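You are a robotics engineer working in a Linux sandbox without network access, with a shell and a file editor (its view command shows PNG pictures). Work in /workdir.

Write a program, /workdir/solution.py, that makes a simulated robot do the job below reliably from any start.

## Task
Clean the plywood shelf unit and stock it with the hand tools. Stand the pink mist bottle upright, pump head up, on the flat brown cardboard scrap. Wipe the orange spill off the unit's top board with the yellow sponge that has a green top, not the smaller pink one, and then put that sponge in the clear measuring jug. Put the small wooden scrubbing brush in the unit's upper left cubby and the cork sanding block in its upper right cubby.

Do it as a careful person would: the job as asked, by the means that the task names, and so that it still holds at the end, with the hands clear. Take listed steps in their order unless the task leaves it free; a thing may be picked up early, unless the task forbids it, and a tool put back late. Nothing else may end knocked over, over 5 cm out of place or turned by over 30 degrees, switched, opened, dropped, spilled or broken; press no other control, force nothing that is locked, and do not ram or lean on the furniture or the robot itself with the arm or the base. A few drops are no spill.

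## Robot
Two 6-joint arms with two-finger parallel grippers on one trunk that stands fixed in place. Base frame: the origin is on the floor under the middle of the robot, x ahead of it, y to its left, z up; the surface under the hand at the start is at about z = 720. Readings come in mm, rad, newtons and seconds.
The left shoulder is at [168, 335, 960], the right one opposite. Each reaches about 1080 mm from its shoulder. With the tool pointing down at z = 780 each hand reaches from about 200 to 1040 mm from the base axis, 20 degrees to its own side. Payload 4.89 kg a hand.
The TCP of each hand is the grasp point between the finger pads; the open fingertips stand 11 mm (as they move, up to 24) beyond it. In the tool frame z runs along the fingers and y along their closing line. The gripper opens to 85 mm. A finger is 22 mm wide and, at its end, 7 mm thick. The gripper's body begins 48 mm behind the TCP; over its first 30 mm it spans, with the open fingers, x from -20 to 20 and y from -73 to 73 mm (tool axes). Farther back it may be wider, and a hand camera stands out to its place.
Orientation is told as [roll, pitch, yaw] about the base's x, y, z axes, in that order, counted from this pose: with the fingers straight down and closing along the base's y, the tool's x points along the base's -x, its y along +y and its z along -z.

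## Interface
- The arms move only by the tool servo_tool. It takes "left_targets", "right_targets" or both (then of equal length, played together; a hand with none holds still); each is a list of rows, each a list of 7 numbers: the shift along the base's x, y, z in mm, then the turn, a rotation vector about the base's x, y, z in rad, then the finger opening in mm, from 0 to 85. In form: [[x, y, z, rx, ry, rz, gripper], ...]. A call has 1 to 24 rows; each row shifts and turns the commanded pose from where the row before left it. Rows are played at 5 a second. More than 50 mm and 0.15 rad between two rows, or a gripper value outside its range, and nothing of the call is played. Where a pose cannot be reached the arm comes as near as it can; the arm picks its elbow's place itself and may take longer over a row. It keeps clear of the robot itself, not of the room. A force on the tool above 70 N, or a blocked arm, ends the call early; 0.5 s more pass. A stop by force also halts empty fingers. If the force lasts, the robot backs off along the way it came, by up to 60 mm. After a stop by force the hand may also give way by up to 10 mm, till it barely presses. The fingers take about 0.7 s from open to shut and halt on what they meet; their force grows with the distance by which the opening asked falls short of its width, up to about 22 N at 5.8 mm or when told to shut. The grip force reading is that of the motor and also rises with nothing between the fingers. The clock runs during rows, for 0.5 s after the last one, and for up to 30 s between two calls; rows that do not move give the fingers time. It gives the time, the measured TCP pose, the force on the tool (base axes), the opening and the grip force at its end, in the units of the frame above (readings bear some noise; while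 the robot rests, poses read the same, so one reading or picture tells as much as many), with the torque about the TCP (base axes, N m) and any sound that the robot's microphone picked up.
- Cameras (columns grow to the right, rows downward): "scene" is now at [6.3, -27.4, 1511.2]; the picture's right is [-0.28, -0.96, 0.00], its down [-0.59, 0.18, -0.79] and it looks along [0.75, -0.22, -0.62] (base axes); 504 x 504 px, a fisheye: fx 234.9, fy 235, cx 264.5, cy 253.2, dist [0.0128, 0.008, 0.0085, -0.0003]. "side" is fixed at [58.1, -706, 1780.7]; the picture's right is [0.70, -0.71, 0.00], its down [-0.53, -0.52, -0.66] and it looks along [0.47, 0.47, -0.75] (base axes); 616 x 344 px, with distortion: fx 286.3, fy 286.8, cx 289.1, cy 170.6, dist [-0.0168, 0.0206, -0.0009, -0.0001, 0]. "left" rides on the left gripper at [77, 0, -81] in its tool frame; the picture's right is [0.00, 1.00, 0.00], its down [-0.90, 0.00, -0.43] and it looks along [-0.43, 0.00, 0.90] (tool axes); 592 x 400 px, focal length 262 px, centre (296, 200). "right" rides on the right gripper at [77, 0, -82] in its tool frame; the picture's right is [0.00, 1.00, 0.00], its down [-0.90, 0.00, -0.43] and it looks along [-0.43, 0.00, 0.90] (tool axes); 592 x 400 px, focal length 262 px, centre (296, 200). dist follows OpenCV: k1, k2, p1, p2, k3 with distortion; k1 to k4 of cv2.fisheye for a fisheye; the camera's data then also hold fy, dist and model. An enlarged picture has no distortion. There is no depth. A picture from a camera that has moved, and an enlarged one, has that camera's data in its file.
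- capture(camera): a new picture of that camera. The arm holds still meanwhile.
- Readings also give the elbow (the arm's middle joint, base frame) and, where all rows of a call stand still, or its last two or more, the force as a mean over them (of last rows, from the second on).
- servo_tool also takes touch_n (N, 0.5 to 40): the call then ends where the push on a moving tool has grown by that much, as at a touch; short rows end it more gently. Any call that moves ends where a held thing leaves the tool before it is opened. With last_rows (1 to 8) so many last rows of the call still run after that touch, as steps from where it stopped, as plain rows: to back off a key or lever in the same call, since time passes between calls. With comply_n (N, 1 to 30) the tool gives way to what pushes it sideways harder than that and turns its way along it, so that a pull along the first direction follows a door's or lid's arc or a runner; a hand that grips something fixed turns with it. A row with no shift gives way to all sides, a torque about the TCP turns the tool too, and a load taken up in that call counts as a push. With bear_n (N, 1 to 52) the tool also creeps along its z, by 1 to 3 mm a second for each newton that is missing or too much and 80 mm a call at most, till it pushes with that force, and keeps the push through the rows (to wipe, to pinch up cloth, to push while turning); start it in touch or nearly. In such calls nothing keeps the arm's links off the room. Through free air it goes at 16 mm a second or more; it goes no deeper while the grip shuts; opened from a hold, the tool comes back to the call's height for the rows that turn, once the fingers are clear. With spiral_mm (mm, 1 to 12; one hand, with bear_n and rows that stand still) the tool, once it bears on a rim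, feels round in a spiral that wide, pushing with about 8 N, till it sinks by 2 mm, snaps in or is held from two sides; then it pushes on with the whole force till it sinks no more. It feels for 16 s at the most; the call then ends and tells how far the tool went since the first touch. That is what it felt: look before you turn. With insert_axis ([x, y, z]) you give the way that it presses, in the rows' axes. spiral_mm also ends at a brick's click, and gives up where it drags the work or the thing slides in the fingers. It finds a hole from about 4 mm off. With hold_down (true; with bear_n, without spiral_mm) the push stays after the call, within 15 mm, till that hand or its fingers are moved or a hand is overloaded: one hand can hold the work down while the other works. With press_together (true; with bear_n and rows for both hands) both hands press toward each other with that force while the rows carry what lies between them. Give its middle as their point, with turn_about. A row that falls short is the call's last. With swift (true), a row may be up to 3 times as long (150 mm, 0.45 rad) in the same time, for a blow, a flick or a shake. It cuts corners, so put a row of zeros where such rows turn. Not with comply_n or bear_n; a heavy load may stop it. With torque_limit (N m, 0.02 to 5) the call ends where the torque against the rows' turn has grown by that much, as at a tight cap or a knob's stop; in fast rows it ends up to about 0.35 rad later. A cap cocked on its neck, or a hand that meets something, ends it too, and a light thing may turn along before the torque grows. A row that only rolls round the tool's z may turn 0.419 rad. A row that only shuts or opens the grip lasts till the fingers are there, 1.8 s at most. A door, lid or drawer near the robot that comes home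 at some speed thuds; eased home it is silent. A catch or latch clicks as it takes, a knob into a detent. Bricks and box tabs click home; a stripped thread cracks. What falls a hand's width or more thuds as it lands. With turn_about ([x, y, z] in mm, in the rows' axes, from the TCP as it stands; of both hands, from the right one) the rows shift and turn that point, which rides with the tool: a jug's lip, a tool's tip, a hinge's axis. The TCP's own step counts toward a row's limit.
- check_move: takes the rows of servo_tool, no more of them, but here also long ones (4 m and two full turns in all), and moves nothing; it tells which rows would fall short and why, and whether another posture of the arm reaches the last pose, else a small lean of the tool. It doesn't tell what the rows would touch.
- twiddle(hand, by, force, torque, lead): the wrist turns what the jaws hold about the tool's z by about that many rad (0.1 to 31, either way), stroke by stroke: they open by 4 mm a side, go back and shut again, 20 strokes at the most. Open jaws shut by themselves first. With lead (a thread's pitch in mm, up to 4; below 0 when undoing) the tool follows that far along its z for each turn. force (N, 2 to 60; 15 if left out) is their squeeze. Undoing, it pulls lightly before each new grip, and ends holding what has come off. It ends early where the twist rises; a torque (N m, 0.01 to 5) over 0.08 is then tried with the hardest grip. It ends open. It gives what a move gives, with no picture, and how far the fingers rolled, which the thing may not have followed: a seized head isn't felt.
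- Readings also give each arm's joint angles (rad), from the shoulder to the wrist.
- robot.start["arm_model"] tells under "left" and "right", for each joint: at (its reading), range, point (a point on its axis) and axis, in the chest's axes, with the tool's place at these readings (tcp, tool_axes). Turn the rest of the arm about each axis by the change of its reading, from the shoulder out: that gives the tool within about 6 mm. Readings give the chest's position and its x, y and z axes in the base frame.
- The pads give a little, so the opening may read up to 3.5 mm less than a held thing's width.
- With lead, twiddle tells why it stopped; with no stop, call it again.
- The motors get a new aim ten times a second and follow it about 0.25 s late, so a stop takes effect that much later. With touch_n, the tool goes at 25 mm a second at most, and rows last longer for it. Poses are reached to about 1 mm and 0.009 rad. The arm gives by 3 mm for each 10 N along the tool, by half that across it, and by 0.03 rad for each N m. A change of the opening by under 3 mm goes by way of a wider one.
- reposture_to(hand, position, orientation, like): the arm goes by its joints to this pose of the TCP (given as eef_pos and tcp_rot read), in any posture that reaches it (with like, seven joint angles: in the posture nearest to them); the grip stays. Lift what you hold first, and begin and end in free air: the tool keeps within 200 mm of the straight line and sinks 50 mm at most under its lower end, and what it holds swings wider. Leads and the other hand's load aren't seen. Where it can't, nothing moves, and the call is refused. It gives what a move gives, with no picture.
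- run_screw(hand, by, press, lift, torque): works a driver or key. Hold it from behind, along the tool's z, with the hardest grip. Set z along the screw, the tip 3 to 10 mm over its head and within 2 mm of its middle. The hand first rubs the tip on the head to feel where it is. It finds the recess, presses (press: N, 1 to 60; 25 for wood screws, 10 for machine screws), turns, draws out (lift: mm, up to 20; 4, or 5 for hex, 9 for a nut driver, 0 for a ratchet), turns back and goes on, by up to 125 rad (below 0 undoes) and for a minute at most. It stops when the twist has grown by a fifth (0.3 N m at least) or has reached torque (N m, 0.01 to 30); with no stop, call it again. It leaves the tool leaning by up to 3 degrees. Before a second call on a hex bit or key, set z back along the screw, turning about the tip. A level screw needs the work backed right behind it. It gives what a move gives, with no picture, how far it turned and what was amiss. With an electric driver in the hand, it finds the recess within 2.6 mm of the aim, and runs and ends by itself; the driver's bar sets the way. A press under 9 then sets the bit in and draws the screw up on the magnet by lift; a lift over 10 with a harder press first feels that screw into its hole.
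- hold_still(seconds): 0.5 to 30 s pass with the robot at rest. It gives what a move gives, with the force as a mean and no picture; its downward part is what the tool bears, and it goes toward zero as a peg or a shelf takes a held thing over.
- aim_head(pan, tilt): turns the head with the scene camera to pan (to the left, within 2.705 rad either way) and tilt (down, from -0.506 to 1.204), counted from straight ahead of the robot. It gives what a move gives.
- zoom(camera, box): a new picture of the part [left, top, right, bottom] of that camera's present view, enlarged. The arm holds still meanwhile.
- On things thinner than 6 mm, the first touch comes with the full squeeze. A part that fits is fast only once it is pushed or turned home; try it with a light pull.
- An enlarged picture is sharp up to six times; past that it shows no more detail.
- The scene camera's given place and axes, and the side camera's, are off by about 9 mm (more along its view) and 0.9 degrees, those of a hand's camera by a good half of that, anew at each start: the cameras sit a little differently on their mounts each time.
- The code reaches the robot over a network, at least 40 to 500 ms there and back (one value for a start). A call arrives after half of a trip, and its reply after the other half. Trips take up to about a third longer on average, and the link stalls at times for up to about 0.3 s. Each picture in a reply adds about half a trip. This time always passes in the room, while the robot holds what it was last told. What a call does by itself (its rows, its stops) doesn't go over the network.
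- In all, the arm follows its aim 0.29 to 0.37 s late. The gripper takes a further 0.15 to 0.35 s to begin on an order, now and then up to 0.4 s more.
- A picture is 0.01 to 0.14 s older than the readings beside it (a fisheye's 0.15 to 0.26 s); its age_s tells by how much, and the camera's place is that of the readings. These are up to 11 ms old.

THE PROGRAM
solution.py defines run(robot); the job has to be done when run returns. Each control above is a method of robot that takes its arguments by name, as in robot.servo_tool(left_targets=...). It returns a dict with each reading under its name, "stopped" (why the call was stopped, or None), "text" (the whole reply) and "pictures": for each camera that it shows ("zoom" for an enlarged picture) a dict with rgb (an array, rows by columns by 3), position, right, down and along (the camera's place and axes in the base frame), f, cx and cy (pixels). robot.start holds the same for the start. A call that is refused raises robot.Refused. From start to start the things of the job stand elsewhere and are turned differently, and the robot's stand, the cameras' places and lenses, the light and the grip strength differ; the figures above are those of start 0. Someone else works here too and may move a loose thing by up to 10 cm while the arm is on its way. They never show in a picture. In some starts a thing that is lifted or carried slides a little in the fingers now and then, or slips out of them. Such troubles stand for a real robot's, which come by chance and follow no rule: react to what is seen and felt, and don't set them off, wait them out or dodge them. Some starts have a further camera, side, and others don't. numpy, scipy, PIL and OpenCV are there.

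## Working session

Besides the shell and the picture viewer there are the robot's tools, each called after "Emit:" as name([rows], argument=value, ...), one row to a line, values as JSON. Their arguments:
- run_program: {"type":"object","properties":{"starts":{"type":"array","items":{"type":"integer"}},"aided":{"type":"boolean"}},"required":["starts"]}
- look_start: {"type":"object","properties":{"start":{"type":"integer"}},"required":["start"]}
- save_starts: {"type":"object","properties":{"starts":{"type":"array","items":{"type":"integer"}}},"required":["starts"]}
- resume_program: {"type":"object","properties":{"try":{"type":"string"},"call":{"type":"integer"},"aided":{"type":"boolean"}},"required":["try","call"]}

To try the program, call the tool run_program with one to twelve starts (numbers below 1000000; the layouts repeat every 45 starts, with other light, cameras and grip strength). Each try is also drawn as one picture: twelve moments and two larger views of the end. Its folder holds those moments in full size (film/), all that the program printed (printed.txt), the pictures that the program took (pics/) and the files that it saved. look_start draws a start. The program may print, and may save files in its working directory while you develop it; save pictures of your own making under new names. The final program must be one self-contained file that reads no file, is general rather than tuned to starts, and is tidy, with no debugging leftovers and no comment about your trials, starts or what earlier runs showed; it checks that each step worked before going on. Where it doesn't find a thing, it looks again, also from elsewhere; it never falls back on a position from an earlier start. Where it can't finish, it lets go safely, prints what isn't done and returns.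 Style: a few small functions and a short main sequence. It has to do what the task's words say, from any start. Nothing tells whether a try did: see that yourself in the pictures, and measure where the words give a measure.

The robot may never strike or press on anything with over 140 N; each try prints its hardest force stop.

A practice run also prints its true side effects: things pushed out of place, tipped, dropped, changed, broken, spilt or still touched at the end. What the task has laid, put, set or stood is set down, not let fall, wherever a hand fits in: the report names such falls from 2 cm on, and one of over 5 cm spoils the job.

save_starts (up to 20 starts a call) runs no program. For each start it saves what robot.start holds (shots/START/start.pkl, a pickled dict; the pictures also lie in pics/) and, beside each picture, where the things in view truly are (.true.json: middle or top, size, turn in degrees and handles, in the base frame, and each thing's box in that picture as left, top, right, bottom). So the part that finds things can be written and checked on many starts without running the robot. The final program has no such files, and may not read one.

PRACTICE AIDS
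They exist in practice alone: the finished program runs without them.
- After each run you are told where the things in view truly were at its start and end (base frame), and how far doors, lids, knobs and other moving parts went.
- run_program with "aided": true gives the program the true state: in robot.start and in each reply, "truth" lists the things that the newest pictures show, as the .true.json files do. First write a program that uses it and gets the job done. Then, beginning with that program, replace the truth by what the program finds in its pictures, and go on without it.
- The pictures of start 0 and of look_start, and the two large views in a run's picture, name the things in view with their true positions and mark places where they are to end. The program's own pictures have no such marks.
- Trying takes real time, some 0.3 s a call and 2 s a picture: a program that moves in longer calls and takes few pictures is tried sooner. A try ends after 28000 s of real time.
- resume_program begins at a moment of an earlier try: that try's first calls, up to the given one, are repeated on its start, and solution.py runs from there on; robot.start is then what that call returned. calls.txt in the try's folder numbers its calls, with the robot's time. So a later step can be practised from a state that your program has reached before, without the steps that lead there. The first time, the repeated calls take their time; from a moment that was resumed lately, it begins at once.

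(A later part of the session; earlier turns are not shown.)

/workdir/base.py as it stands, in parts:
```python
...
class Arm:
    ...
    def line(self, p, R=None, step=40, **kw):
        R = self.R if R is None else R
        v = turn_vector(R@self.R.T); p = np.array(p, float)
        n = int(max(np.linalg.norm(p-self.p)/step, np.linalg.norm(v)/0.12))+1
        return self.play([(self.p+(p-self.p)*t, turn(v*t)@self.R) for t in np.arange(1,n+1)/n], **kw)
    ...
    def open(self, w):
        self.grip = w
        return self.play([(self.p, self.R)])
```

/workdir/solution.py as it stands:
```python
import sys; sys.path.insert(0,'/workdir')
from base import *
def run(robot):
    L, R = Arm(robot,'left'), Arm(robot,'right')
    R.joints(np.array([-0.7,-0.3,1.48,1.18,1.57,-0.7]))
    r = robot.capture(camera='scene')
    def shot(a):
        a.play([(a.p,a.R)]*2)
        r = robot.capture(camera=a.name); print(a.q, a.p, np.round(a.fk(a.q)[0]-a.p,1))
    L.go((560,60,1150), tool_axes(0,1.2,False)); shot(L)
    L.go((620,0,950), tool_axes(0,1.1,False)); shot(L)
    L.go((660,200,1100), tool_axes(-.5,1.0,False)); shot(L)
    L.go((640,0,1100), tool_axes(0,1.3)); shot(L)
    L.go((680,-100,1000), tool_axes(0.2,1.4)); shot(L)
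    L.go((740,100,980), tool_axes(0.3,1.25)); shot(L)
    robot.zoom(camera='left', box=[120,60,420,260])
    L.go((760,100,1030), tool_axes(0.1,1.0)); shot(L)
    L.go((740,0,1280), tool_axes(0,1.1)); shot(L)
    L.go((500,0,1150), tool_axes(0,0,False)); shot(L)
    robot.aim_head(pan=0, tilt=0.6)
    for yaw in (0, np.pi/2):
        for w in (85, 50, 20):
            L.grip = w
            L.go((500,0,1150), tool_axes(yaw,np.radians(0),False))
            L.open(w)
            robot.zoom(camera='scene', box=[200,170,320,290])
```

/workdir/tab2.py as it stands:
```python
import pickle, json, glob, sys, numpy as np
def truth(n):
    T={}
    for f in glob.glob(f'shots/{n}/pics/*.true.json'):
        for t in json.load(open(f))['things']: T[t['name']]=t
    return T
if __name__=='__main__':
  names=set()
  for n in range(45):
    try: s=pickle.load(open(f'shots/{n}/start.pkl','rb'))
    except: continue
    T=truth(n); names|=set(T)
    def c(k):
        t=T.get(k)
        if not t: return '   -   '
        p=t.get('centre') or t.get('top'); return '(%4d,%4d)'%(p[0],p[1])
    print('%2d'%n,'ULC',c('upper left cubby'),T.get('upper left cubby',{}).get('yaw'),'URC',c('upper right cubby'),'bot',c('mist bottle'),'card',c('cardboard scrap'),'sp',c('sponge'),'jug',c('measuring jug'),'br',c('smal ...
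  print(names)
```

View /tmp/m.png

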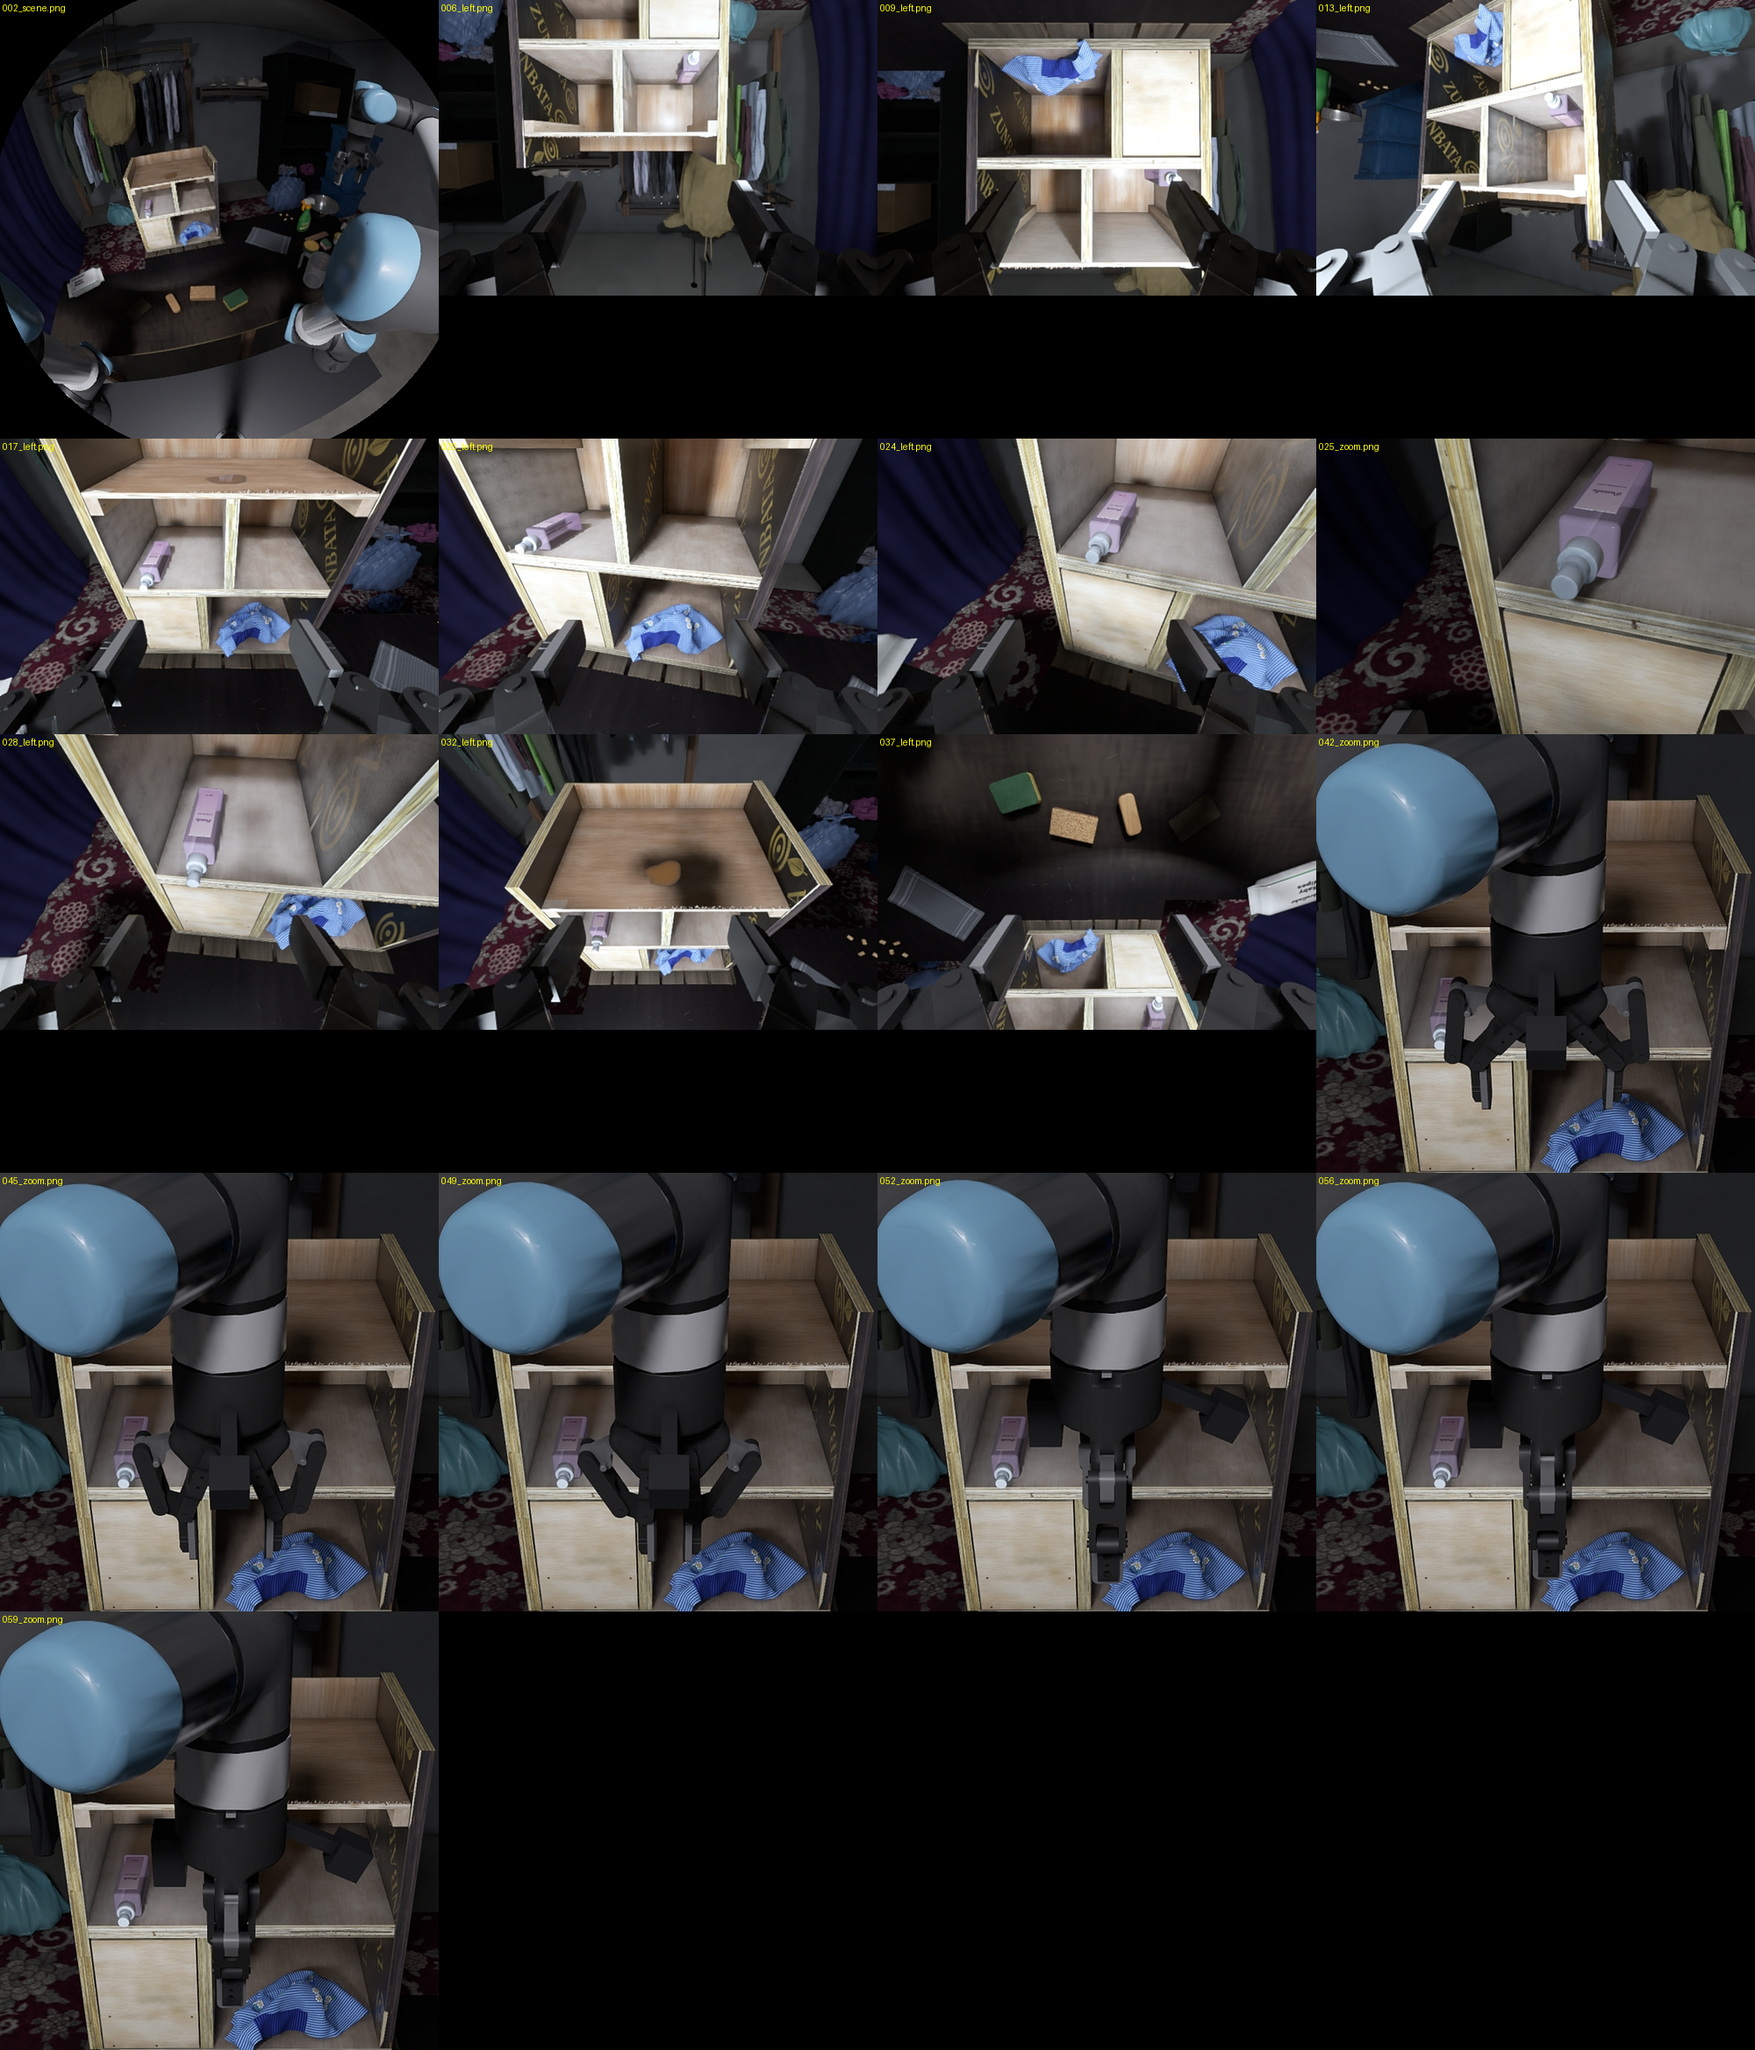

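```bash
cd /workdir; cat > dev.py <<'E'
import json, glob, numpy as np, cv2
from PIL import Image
def load(f):
    d=json.load(open(f.replace('.png','.json')))
    d={k:(np.array(v) if isinstance(v,list) else v) for k,v in d.items()}
    d['rgb']=np.array(Image.open(f).convert('RGB')); return d
def proj(p,P):
    d=np.asarray(P,float)-p['position']; x,y,z=d@p['right'],d@p['down'],d@p['along']
    if p.get('model')=='fisheye':
        r=np.hypot(x,y); t=np.arctan2(r,z); k=p['dist']; td=t*(1+k[0]*t**2+k[1]*t**4+k[2]*t**6+k[3]*t**8)
        return np.stack([p['cx']+p['f']*td*x/r,p['cy']+p['fy']*td*y/r],-1)
    return np.stack([p['cx']+p['f']*x/z,p['cy']+p['f']*y/z],-1)
def rect(p,o,u,v,nu,nv):
    P=np.asarray(o,float)+np.arange(nu)[None,:,None]*np.asarray(u,float)+np.arange(nv)[:,None,None]*np.asarray(v,float)
    m=proj(p,P).astype(np.float32)-0.5
    return cv2.remap(p['rgb'],m[...,0],m[...,1],cv2.INTER_CUBIC)
def save(a,f='/tmp/m.png'): Image.fromarray(np.ascontiguousarray(a)).save(f)
E
python3 - <<'E'
from dev import *
d='runs/006_start0/pics/'
out=[]
for f in ['009_left','017_left']:
    p=load(d+f+'.png'); a=rect(p,(852,230,1220),(0,-.5,0),(0,0,-.5),960,1040).copy()
    for y in range(-240,231,20):
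        cv2.line(a,((230-y)*2,0),((230-y)*2,10),(0,255,0)); cv2.putText(a,str(y),((230-y)*2-12,22),0,.33,(0,255,0))
    for z in range(700,1221,20):
        cv2.line(a,(0,(1220-z)*2),(10,(1220-z)*2),(0,255,0)); cv2.putText(a,str(z),(12,(1220-z)*2+4),0,.33,(0,255,0))
    out.append(a)
save(np.hstack(out))
E
```

```text
(no output)
```

View /tmp/m.png

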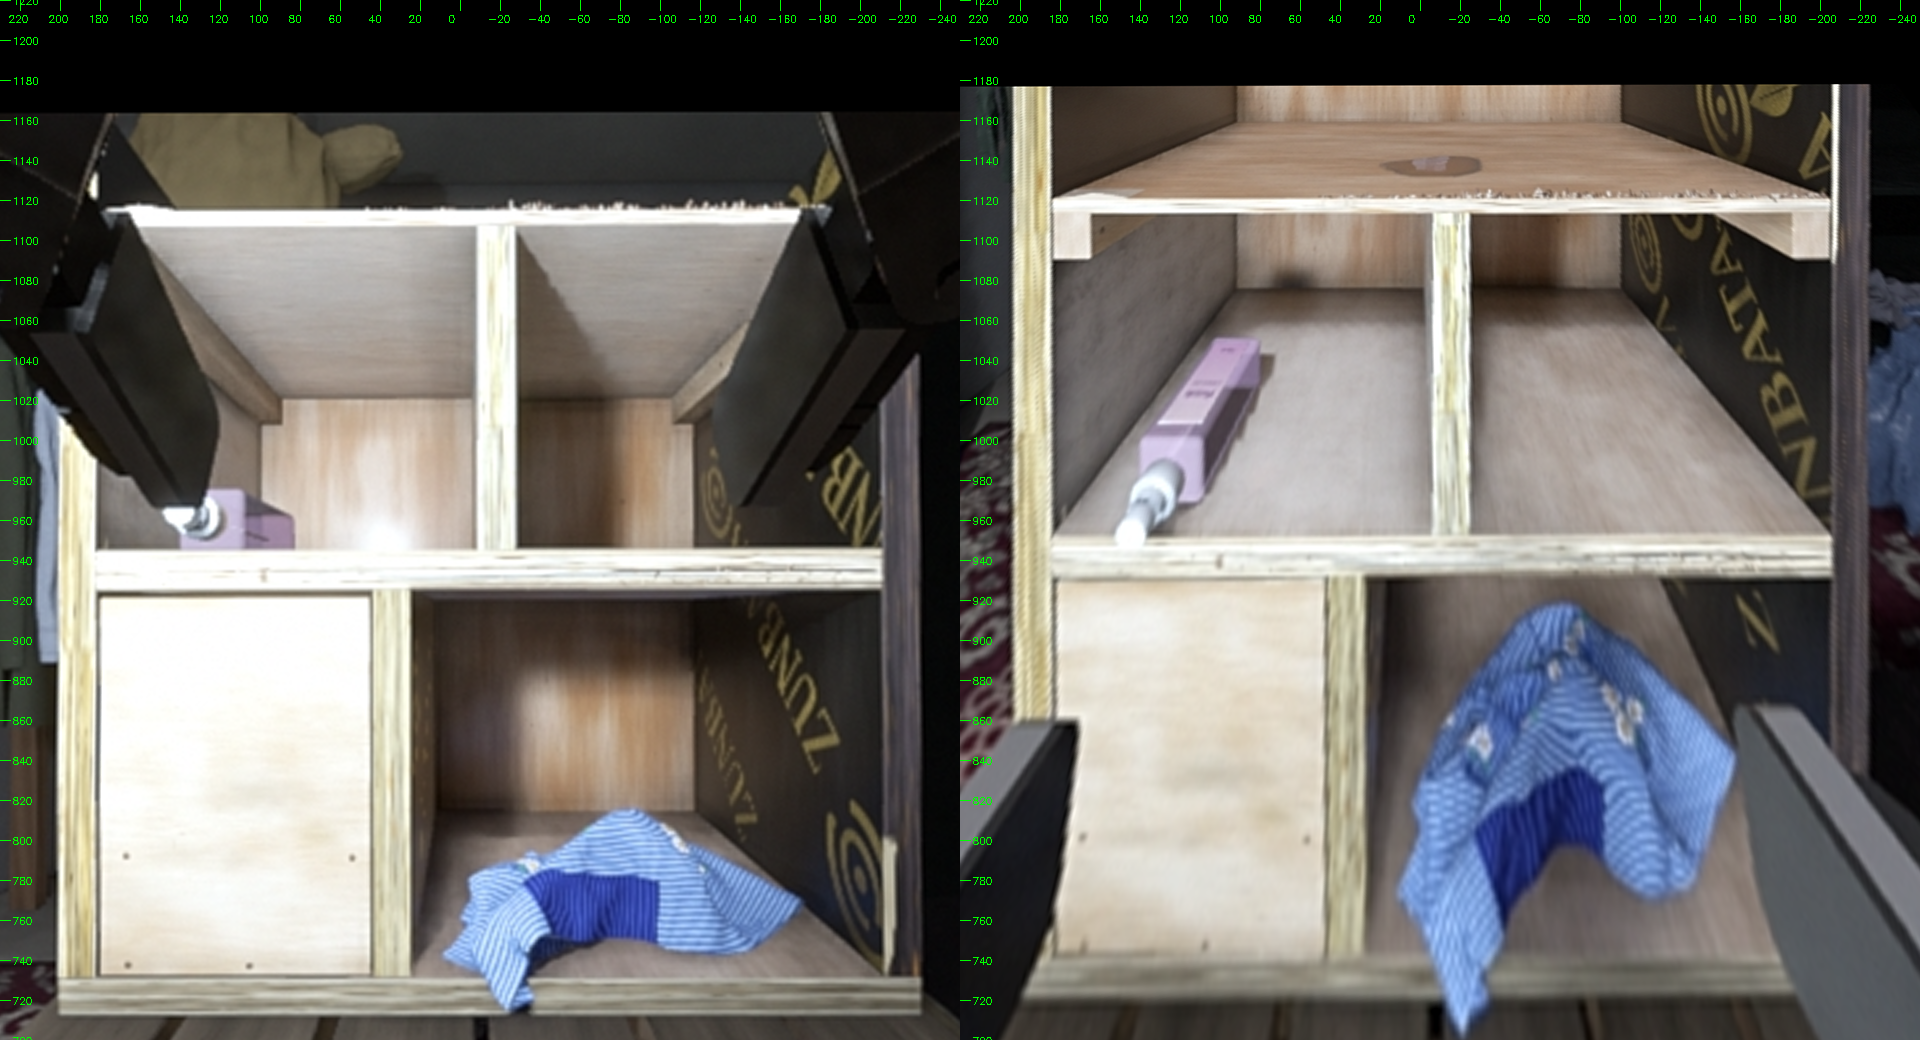

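```bash
cd /workdir
cat > build.sh <<'E'
#!/bin/bash
cd /workdir; python3 - <<'P'
import glob
open('main.py','w').write('\n\n'.join(open(f).read().rstrip()+'\n' for f in sorted(glob.glob('parts/*.py'))))
P
E
chmod +x build.sh
cat > parts/00_head.py <<'E'
"""Clean the plywood shelf unit and stock it with the hand tools.

Lengths are in mm, angles in rad, places in the robot's base frame unless a frame is named.
"""
from collections import namedtuple
from itertools import product

import cv2
import numpy as np
from scipy.optimize import least_squares, minimize
from scipy.spatial.transform import Rotation

X, Y, Z = np.eye(3)
TABLE = 720.0


class Trouble(Exception):
    """A step could not be done."""


# ---------------------------------------------------------------- geometry

def turn(vector):
    return cv2.Rodrigues(np.asarray(vector, float))[0]


def turn_vector(axes):
    return Rotation.from_matrix(axes).as_rotvec()


def level(heading):
    return np.array([np.cos(heading), np.sin(heading), 0.0])


def bearing(vector):
    return np.arctan2(vector[1], vector[0])


def wrapped(angle, period=2 * np.pi):
    return (angle + period / 2) % period - period / 2


def grid(*values):
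    """All combinations of the given values, one to a row."""
    return np.stack(np.meshgrid(*values, indexing="ij"), -1).reshape(-1, len(values)).astype(float)


class Pose(namedtuple("Pose", "at axes")):
    """A frame: its origin, and its axes as columns."""

    @classmethod
    def flat(cls, x, y, z, heading):
        return cls(np.array([x, y, z], float), turn(Z * heading))

    @property
    def heading(self):
        return bearing(self.axes[:, 0])

    def place(self, points):
        return np.asarray(points, float) @ self.axes.T + self.at

    def local(self, points):
        return (np.asarray(points, float) - self.at) @ self.axes

    def moved(self, shift):
        return Pose(self.at + shift, self.axes)

    def then(self, other):
        return Pose(self.place(other.at), self.axes @ other.axes)

    def inverse(self):
        return Pose(-self.at @ self.axes, self.axes.T)
E
cat > parts/10_view.py <<'E'
# ---------------------------------------------------------------- pictures

class View:
    """A picture with its camera. `mount` is the camera's shift and turn from where it is said to be."""

    def __init__(self, picture, mount):
        self.picture, self.mount = picture, mount
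        self.rgb = picture["rgb"].astype(np.float32)
        self.grey = self.rgb.mean(2)
        axes = np.column_stack([picture[k] for k in ("right", "down", "along")])
        self.given = Pose(np.array(picture["position"], float), axes)

    @property
    def pose(self):
        return self.given.then(Pose(self.mount[:3], turn(self.mount[3:])))

    def project(self, points):
        x, y, z = np.moveaxis(self.pose.local(points), -1, 0)
        lens = self.picture
        if lens.get("model") == "fisheye":
            off = np.hypot(x, y) + 1e-9
            angle = np.arctan2(off, z)
            scale = angle * np.polyval([*lens["dist"][::-1], 1], angle ** 2) / off
        else:
            scale = 1 / np.maximum(z, 1e-3)
        return np.stack([lens["cx"] - 0.5 + lens["f"] * x * scale,
                         lens["cy"] - 0.5 + lens.get("fy", lens["f"]) * y * scale], -1)

    def on_level(self, pixels, z):
        """Where the rays of these pixels of an undistorted picture meet the height z."""
        lens, pose = self.picture, self.pose
        flat = (np.asarray(pixels, float) + 0.5 - [lens["cx"], lens["cy"]]) / lens["f"]
        rays = np.concatenate([flat, np.ones_like(flat[..., :1])], -1) @ pose.axes.T
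        return pose.at + rays * ((z - pose.at[2]) / rays[..., 2:])


def sample(image, pixels, outside=0.0):
    """The image's values at an array of pixels of any shape."""
    flat = np.clip(pixels, -9, 9999).reshape(-1, 2).astype(np.float32)
    padded = np.pad(flat, ((0, -len(flat) % 1024), (0, 0))).reshape(-1, 1024, 2)
    values = cv2.remap(image, padded, None, cv2.INTER_LINEAR, borderValue=(outside,) * 4)
    return values.reshape(-1, *image.shape[2:])[:len(flat)].reshape(pixels.shape[:-1] + image.shape[2:])


def blurred(image, sigma):
    return cv2.GaussianBlur(image, (0, 0), sigma)
E
cat > parts/20_unit.py <<'E'
# ---------------------------------------------------------------- the shelf unit
# Its frame lies under the middle of its front: x into the unit, y to the left, z as in the base frame.

INNER, OUTER, DEPTH, DIVIDER = 194.0, 212.0, 285.0, (-13.5, 4.5)
SHELF, CEILING, BOARD, CROWN = 949.0, 1110.0, 1117.0, 1182.0
CUBBIES = {"left": (DIVIDER[1], INNER), "right": (-INNER, DIVIDER[0])}
UNIT_BOXES = [
    ((0, -OUTER, TABLE), (DEPTH, OUTER, SHELF)),
    ((0, INNER, TABLE), (DEPTH, OUTER, CROWN)),
    ((0, -OUTER, TABLE), (DEPTH, -INNER, CROWN)),
    ((DEPTH - 8, -OUTER, TABLE), (DEPTH, OUTER, CROWN)),
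    ((0, DIVIDER[0], SHELF), (DEPTH, DIVIDER[1], CEILING)),
    ((0, -INNER, CEILING), (DEPTH, INNER, BOARD)),
    ((0, INNER - 18, CEILING - 23), (DEPTH, INNER, CEILING)),
    ((0, -INNER, CEILING - 23), (DEPTH, 18 - INNER, CEILING)),
    ((-25, -INNER, TABLE), (0, 40, TABLE + 70)),
]
# Edges of the pale plywood against something darker: the two ends, and the way to the pale side.
UNIT_EDGES = [
    ((0, OUTER, 760), (0, OUTER, 1175), -Y), ((0, INNER, 990), (0, INNER, 1080), Y),
    ((0, INNER, 1128), (0, INNER, 1175), Y), ((0, 37, 760), (0, 37, 920), Y),
    ((0, DIVIDER[0], 957), (0, DIVIDER[0], 1102), Y), ((0, DIVIDER[1], 957), (0, DIVIDER[1], 1102), -Y),
    ((0, 12, SHELF), (0, 115, SHELF), -Z), ((0, -186, SHELF), (0, -21, SHELF), -Z),
    ((0, -186, 929), (0, 29, 929), Z), ((0, 25, BOARD), (0, 140, BOARD), -Z),
    ((0, 12, CEILING), (0, 168, CEILING), Z), ((0, -168, CEILING), (0, -21, CEILING), Z),
    ((0, 40, TABLE), (0, 204, TABLE), Z), ((DEPTH, -170, CROWN), (DEPTH, 170, CROWN), -Z),
    ((15, OUTER, CROWN), (270, OUTER, CROWN), -Y), ((15, -OUTER, CROWN), (270, -OUTER, CROWN), Y),
]


def unit_pattern():
    """Points in and around the unit, and how pale each should look."""
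    parts = [(grid([0], [70, 120, 170], [770, 830, 890]), 1.0),
             (grid([0], [203], np.linspace(780, 1160, 6)), 1.0),
             (grid([0], np.linspace(-170, 170, 7), [939]), 1.0),
             (grid([0], [-4.5], [990, 1030, 1070]), 1.0),
             (grid([60, 200], [-130, 0, 130], [BOARD]), 0.5),
             (grid([60, 140], [-100, 70], [SHELF]), 0.5),
             (grid([0], [-100, -30], [900]), 0.2),
             (grid([0], [-245, 245], np.linspace(760, 1100, 5)), 0.0),
             (grid([-60], np.linspace(-180, 180, 5), [TABLE]), 0.0),
             (grid([DEPTH], [-130, 0, 130], [CROWN + 35]), 0.0)]
    return np.vstack([p for p, _ in parts]), np.concatenate([[v] * len(p) for p, v in parts])


def match_unit(view):
    """The place of the unit that best explains the pale wood in a wide picture, and how well."""
    points, pale = unit_pattern()
    pale = (pale - pale.mean()) / np.linalg.norm(pale - pale.mean())
    wood = np.sqrt(view.grey) * np.clip(1.5 + 15 * (view.rgb[..., 0] - view.rgb[..., 2]) / (view.grey + 9), 0, 1)

    def best(places, sigma):
        cos, sin = np.cos(places[:, 2:]), np.sin(places[:, 2:])
        x = places[:, :1] + cos * points[:, 0] - sin * points[:, 1]
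        y = places[:, 1:2] + sin * points[:, 0] + cos * points[:, 1]
        seen = sample(blurred(wood, sigma), view.project(np.stack([x, y, 0 * x + points[:, 2]], -1)))
        seen -= seen.mean(1, keepdims=True)
        fit = seen @ pale / (np.linalg.norm(seen, axis=1) + 3)
        return places[fit.argmax()], fit.max()

    far, way, skew = grid(np.arange(600, 1400, 25), np.arange(-1.5, 1.5, 0.025), np.arange(-0.8, 0.81, 0.16)).T
    place, fit = best(np.column_stack([far * np.cos(way), far * np.sin(way), way + skew]), 2.5)
    for step, sigma in ((8, 1.2), (3, 0.7)):
        steps = np.arange(-5, 6) * step
        place, fit = best(place + grid(steps, steps, steps / 200), sigma)
    return place, fit


def edge_marks(view, unit, reach):
    """The unit's edges in a view, sought within `reach` mm: model points, their pixels, and the edges' normals."""
    points, along, pale = [], [], []
    for a, b, side in UNIT_EDGES:
        if a[2] < CROWN or view.pose.at[2] > CROWN + 60:
            count = int(np.linalg.norm(np.subtract(b, a)) / 10)
            points += list(np.linspace(a, b, count))
            along += [np.subtract(b, a) / count / 10] * count
            pale += [side] * count
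    points = np.array(points)
    pixels, ahead, aside = (view.project(unit.place(points + shift)) for shift in (0, along, pale))
    ahead, aside = ahead - pixels, aside - pixels
    normals = ahead[:, ::-1] * [1, -1] / (np.linalg.norm(ahead, axis=1, keepdims=True) + 1e-9)
    normals *= np.sign(np.sum(normals * aside, 1, keepdims=True))
    per_mm = view.picture["f"] / np.linalg.norm(unit.place(points) - view.pose.at, axis=1)
    shifts = np.maximum(reach * per_mm, 2.0)[:, None] * np.linspace(-1, 1, 41)
    rays = pixels[:, None] + shifts[..., None] * normals[:, None]
    grey = blurred(view.grey, 0.7)
    rise = sample(grey, rays + 0.7 * normals[:, None], np.nan) - sample(grey, rays - 0.7 * normals[:, None], np.nan)
    peak = np.nan_to_num(rise).argmax(1)
    good = np.isfinite(rise).all(1) & (peak % 40 > 0) & (np.nan_to_num(rise).max(1) > 10)
    return points[good], rays[np.arange(len(peak)), peak][good], normals[good]


def fit_unit(views, place, mounts):
    """Fit the unit's place and the cameras' mounts (changed in place) to the unit's edges in all views."""
    spread = np.array([6, 6, 6, 0.012, 0.012, 0.012])

    def misses(values):
        for mount, value in zip(mounts, values[3:].reshape(-1, 6)):
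            mount[:] = value * spread
        unit = Pose.flat(values[0], values[1], 0, values[2] / 200)
        return np.concatenate([np.sum((view.project(unit.place(points)) - pixels) * normals, 1)
                               for view, (points, pixels, normals) in zip(views, marks)] + [values[3:] * 0.8])

    values = np.concatenate([place * [1, 1, 200], *[mount / spread for mount in mounts]])
    for reach, slack in ((16, 3), (9, 1.5), (5, 1), (3, 0.7)):
        marks = [edge_marks(view, Pose.flat(values[0], values[1], 0, values[2] / 200), reach) for view in views]
        values = least_squares(misses, values, loss="soft_l1", f_scale=slack, max_nfev=15).x
    agreeing = np.abs(misses(values)[:-6 * len(mounts)][-len(marks[-1][0]):]) < 1.5
    return values[:3] / [1, 1, 200], int(agreeing.sum())
E
./build.sh; cat > t_unit.py <<'E'
from main import *
from dev import *
import time, pickle
from tab2 import truth
def true_unit(T):
    c=T['upper left cubby']; h=np.radians(c['yaw']+90)
    return np.array([*Pose.flat(*c['top'][:2],0,h).place([-140,-100,0])[:2],h])
if __name__=='__main__':
  for n in range(30):
    s=pickle.load(open(f'shots/{n}/start.pkl','rb'))
    t=time.time(); pl,fit=match_unit(View(s['pictures']['scene'],np.zeros(6)))
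    print(n,np.round((pl-true_unit(truth(n)))*[1,1,57.3],1),round(float(fit),2),round(time.time()-t,1),end=' | ' if n%2==0 else '\n')
  d='runs/006_start0/pics/'
  m=np.zeros(6); views=[View(load(d+f+'_left.png'),m) for f in ['006','009','013','017','020','024','028','032','037'] if glob.glob(d+f+'_left.png')]
  t=time.time(); pl,n=fit_unit(views,np.array([855.,-10,.01]),[m]); print(pl,n,m,time.time()-t)
  U=Pose.flat(pl[0],pl[1],0,pl[2])
  for a,b,side in UNIT_EDGES:
    out=[]
    for v in views:
        P,px,nr=edge_marks(v,U,4)
        k=np.linalg.norm(np.cross(P-a,np.subtract(b,a)),axis=1)/np.linalg.norm(np.subtract(b,a))<.1
        k&=((P-a)@np.subtract(b,a)>=-1)&((P-b)@np.subtract(b,a)<=1)
        r=np.sum((px-v.project(U.place(P)))*nr,1)*np.linalg.norm(U.place(P)-v.pose.at,axis=1)/262
        out.append('%5.1f'%np.median(r[k]) if k.sum()>3 else '    .')
    print(a,side,' '.join(out))
E
python3 t_unit.py
```

```text
0 [-20.    5.    2.3] 0.87 0.7 | 1 [ 3.  -1.   0.9] 0.86 0.4
2 [20.  16.   1.4] 0.86 0.4 | 3 [ 44.2 -40.8  23.2] 0.82 0.4
4 [-36.3  18.6  -4.6] 0.85 0.4 | 5 [  2.3 -35.8  -1.2] 0.85 0.6
6 [ 1.9 -1.3  5.7] 0.85 0.4 | 7 [-0.5  1.9 -0.9] 0.88 0.3
8 [ 2.7 -3.2  1.7] 0.87 0.3 | 9 [  8.7 -18.1  -3.2] 0.88 0.3
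10 [0.  8.  0.6] 0.87 0.3 | 11 [34.1 25.  -4. ] 0.85 0.6
12 [23.9  9.7 -0.3] 0.88 0.4 | 13 [24.5 36.7 -0.9] 0.86 0.3
14 [ 7.7 -4.8 -2.6] 0.83 0.3 | 15 [-23.4   0.1  -5.2] 0.87 0.3
16 [-2.   8.4  3.1] 0.85 0.3 | 17 [37. 16. -0.] 0.88 0.3
18 [ 13.7 -18.1   8.3] 0.83 0.5 | 19 [-26.   -3.8   1.4] 0.86 0.3
20 [ -8.1 -16.8 -43. ] 0.75 0.3 | 21 [-17.9 -17.1  -2. ] 0.87 0.2
22 [-23.2   2.5  -0.3] 0.86 0.3 | 23 [34.7 25.  -0. ] 0.85 0.3
24 [-15.    1.2  -0. ] 0.86 0.3 | 25 [ 16.7 -16.1   0.9] 0.86 0.3
26 [35.7 -4.1  3.4] 0.84 0.3 | 27 [1.7 0.2 1.1] 0.86 0.3
28 [-0.3 25.3 -0.6] 0.86 0.2 | 29 [-14.9 -13.2   0.9] 0.87 0.3
[ 8.49696221e+02 -1.16637443e+01  1.99947942e-03] 119 [ 5.02972557e-02  3.30885980e+00  1.78157841e+00 -2.23532307e-03
  3.92753261e-03  1.13262982e-03] 0.19308853149414062
(0, 212.0, 760) [-0. -1. -0.]  -0.2   0.0  -0.4  -0.4  -0.4  -0.2  -0.2  -0.4  -0.2
(0, 194.0, 990) [0. 1. 0.]  -1.0     .  -0.4  -0.8  -1.0  -0.3  -0.2     .     .
(0, 194.0, 1128) [0. 1. 0.]  -1.0     .     .     .     .     .     .  -1.2     .
(0, 37, 760) [0. 1. 0.]   0.8   1.0   1.2   0.6   0.1   1.6   1.6   0.2   0.1
(0, -13.5, 957) [0. 1. 0.]  -1.0  -1.2  -0.3  -0.8  -1.0   0.0   0.2  -1.2  -1.6
(0, 4.5, 957) [-0. -1. -0.]   0.1  -0.2  -0.9   0.2   0.4   0.0  -0.4  -0.1   0.3
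(0, 12, 949.0) [-0. -0. -1.]   0.2  -0.2  -0.2   0.2   0.4   3.8  -0.2  -0.2   0.5
(0, -186, 949.0) [-0. -0. -1.]  -0.2  -0.4  -0.5   0.0   0.4     .  -0.2  -0.6   0.2
(0, -186, 929) [0. 0. 1.]  -0.0   0.4  -0.2   0.6  -0.4   2.2   0.2   0.0   0.0
(0, 25, 1117.0) [-0. -0. -1.]  -0.2   0.0  -0.6   0.0     .     .     .  -0.4     .
(0, 12, 1110.0) [0. 0. 1.]  -0.2  -1.2  -0.2  -0.2     .     .     .  -0.2     .
(0, -168, 1110.0) [0. 0. 1.]  -0.2   0.2   0.0  -0.2     .     .     .  -0.6     .
(0, 40, 720.0) [0. 0. 1.]     .  -0.4     .  -0.8  -1.2  -0.6  -0.4  -0.4  -1.5
(285.0, -170, 1182.0) [-0. -0. -1.]     .     .     .     .     .     .     .     .     .
(15, 212.0, 1182.0) [-0. -1. -0.]     .     .     .     .     .     .     .     .     .
(15, -212.0, 1182.0) [0. 1. 0.]     .     .     .     .     .     .     .  -2.2     .
```

```bash
cd /workdir; cat >> dev.py <<'E'
def overlay(view, segs, scale=2, color=(0,255,0), img=None):
    a=cv2.resize(view.picture['rgb'],None,fx=scale,fy=scale,interpolation=cv2.INTER_CUBIC) if img is None else img
    for s in segs:
        s=np.array(s,float)
        P=np.linspace(s[0],s[1],12) if len(s)==2 else s
        px=((view.project(P)+.5)*scale-.5)
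        cv2.polylines(a,[np.round(np.clip(px,-5000,5000)*8).astype(np.int32)],False,color,1,cv2.LINE_AA,3)
    return a
E
python3 - <<'E'
from t_unit import *
d='runs/006_start0/pics/'
m=np.array([0.05,3.3,1.78,-.00224,.0039,.0011]); U=Pose.flat(849.7,-11.7,0,.002)
v=View(load(d+'032_left.png'),m)
a=overlay(v,[U.place([e[0],e[1]]) for e in UNIT_EDGES],3)[100:900,200:1700]
v2=View(load(d+'025_zoom.png'),m)
segs=[U.place([[u,120,984],[u,170,984]]) for u in (20,30,40,110,120,130)]+[U.place([[u,135,966],[u,155,966]]) for u in (-20,-10,0,10)]
b=overlay(v2,segs,2)
save(np.vstack([a,np.pad(b,((0,0),(0,1500-b.shape[1]),(0,0)))[:500]]))
E
```

```text
(no output)
```

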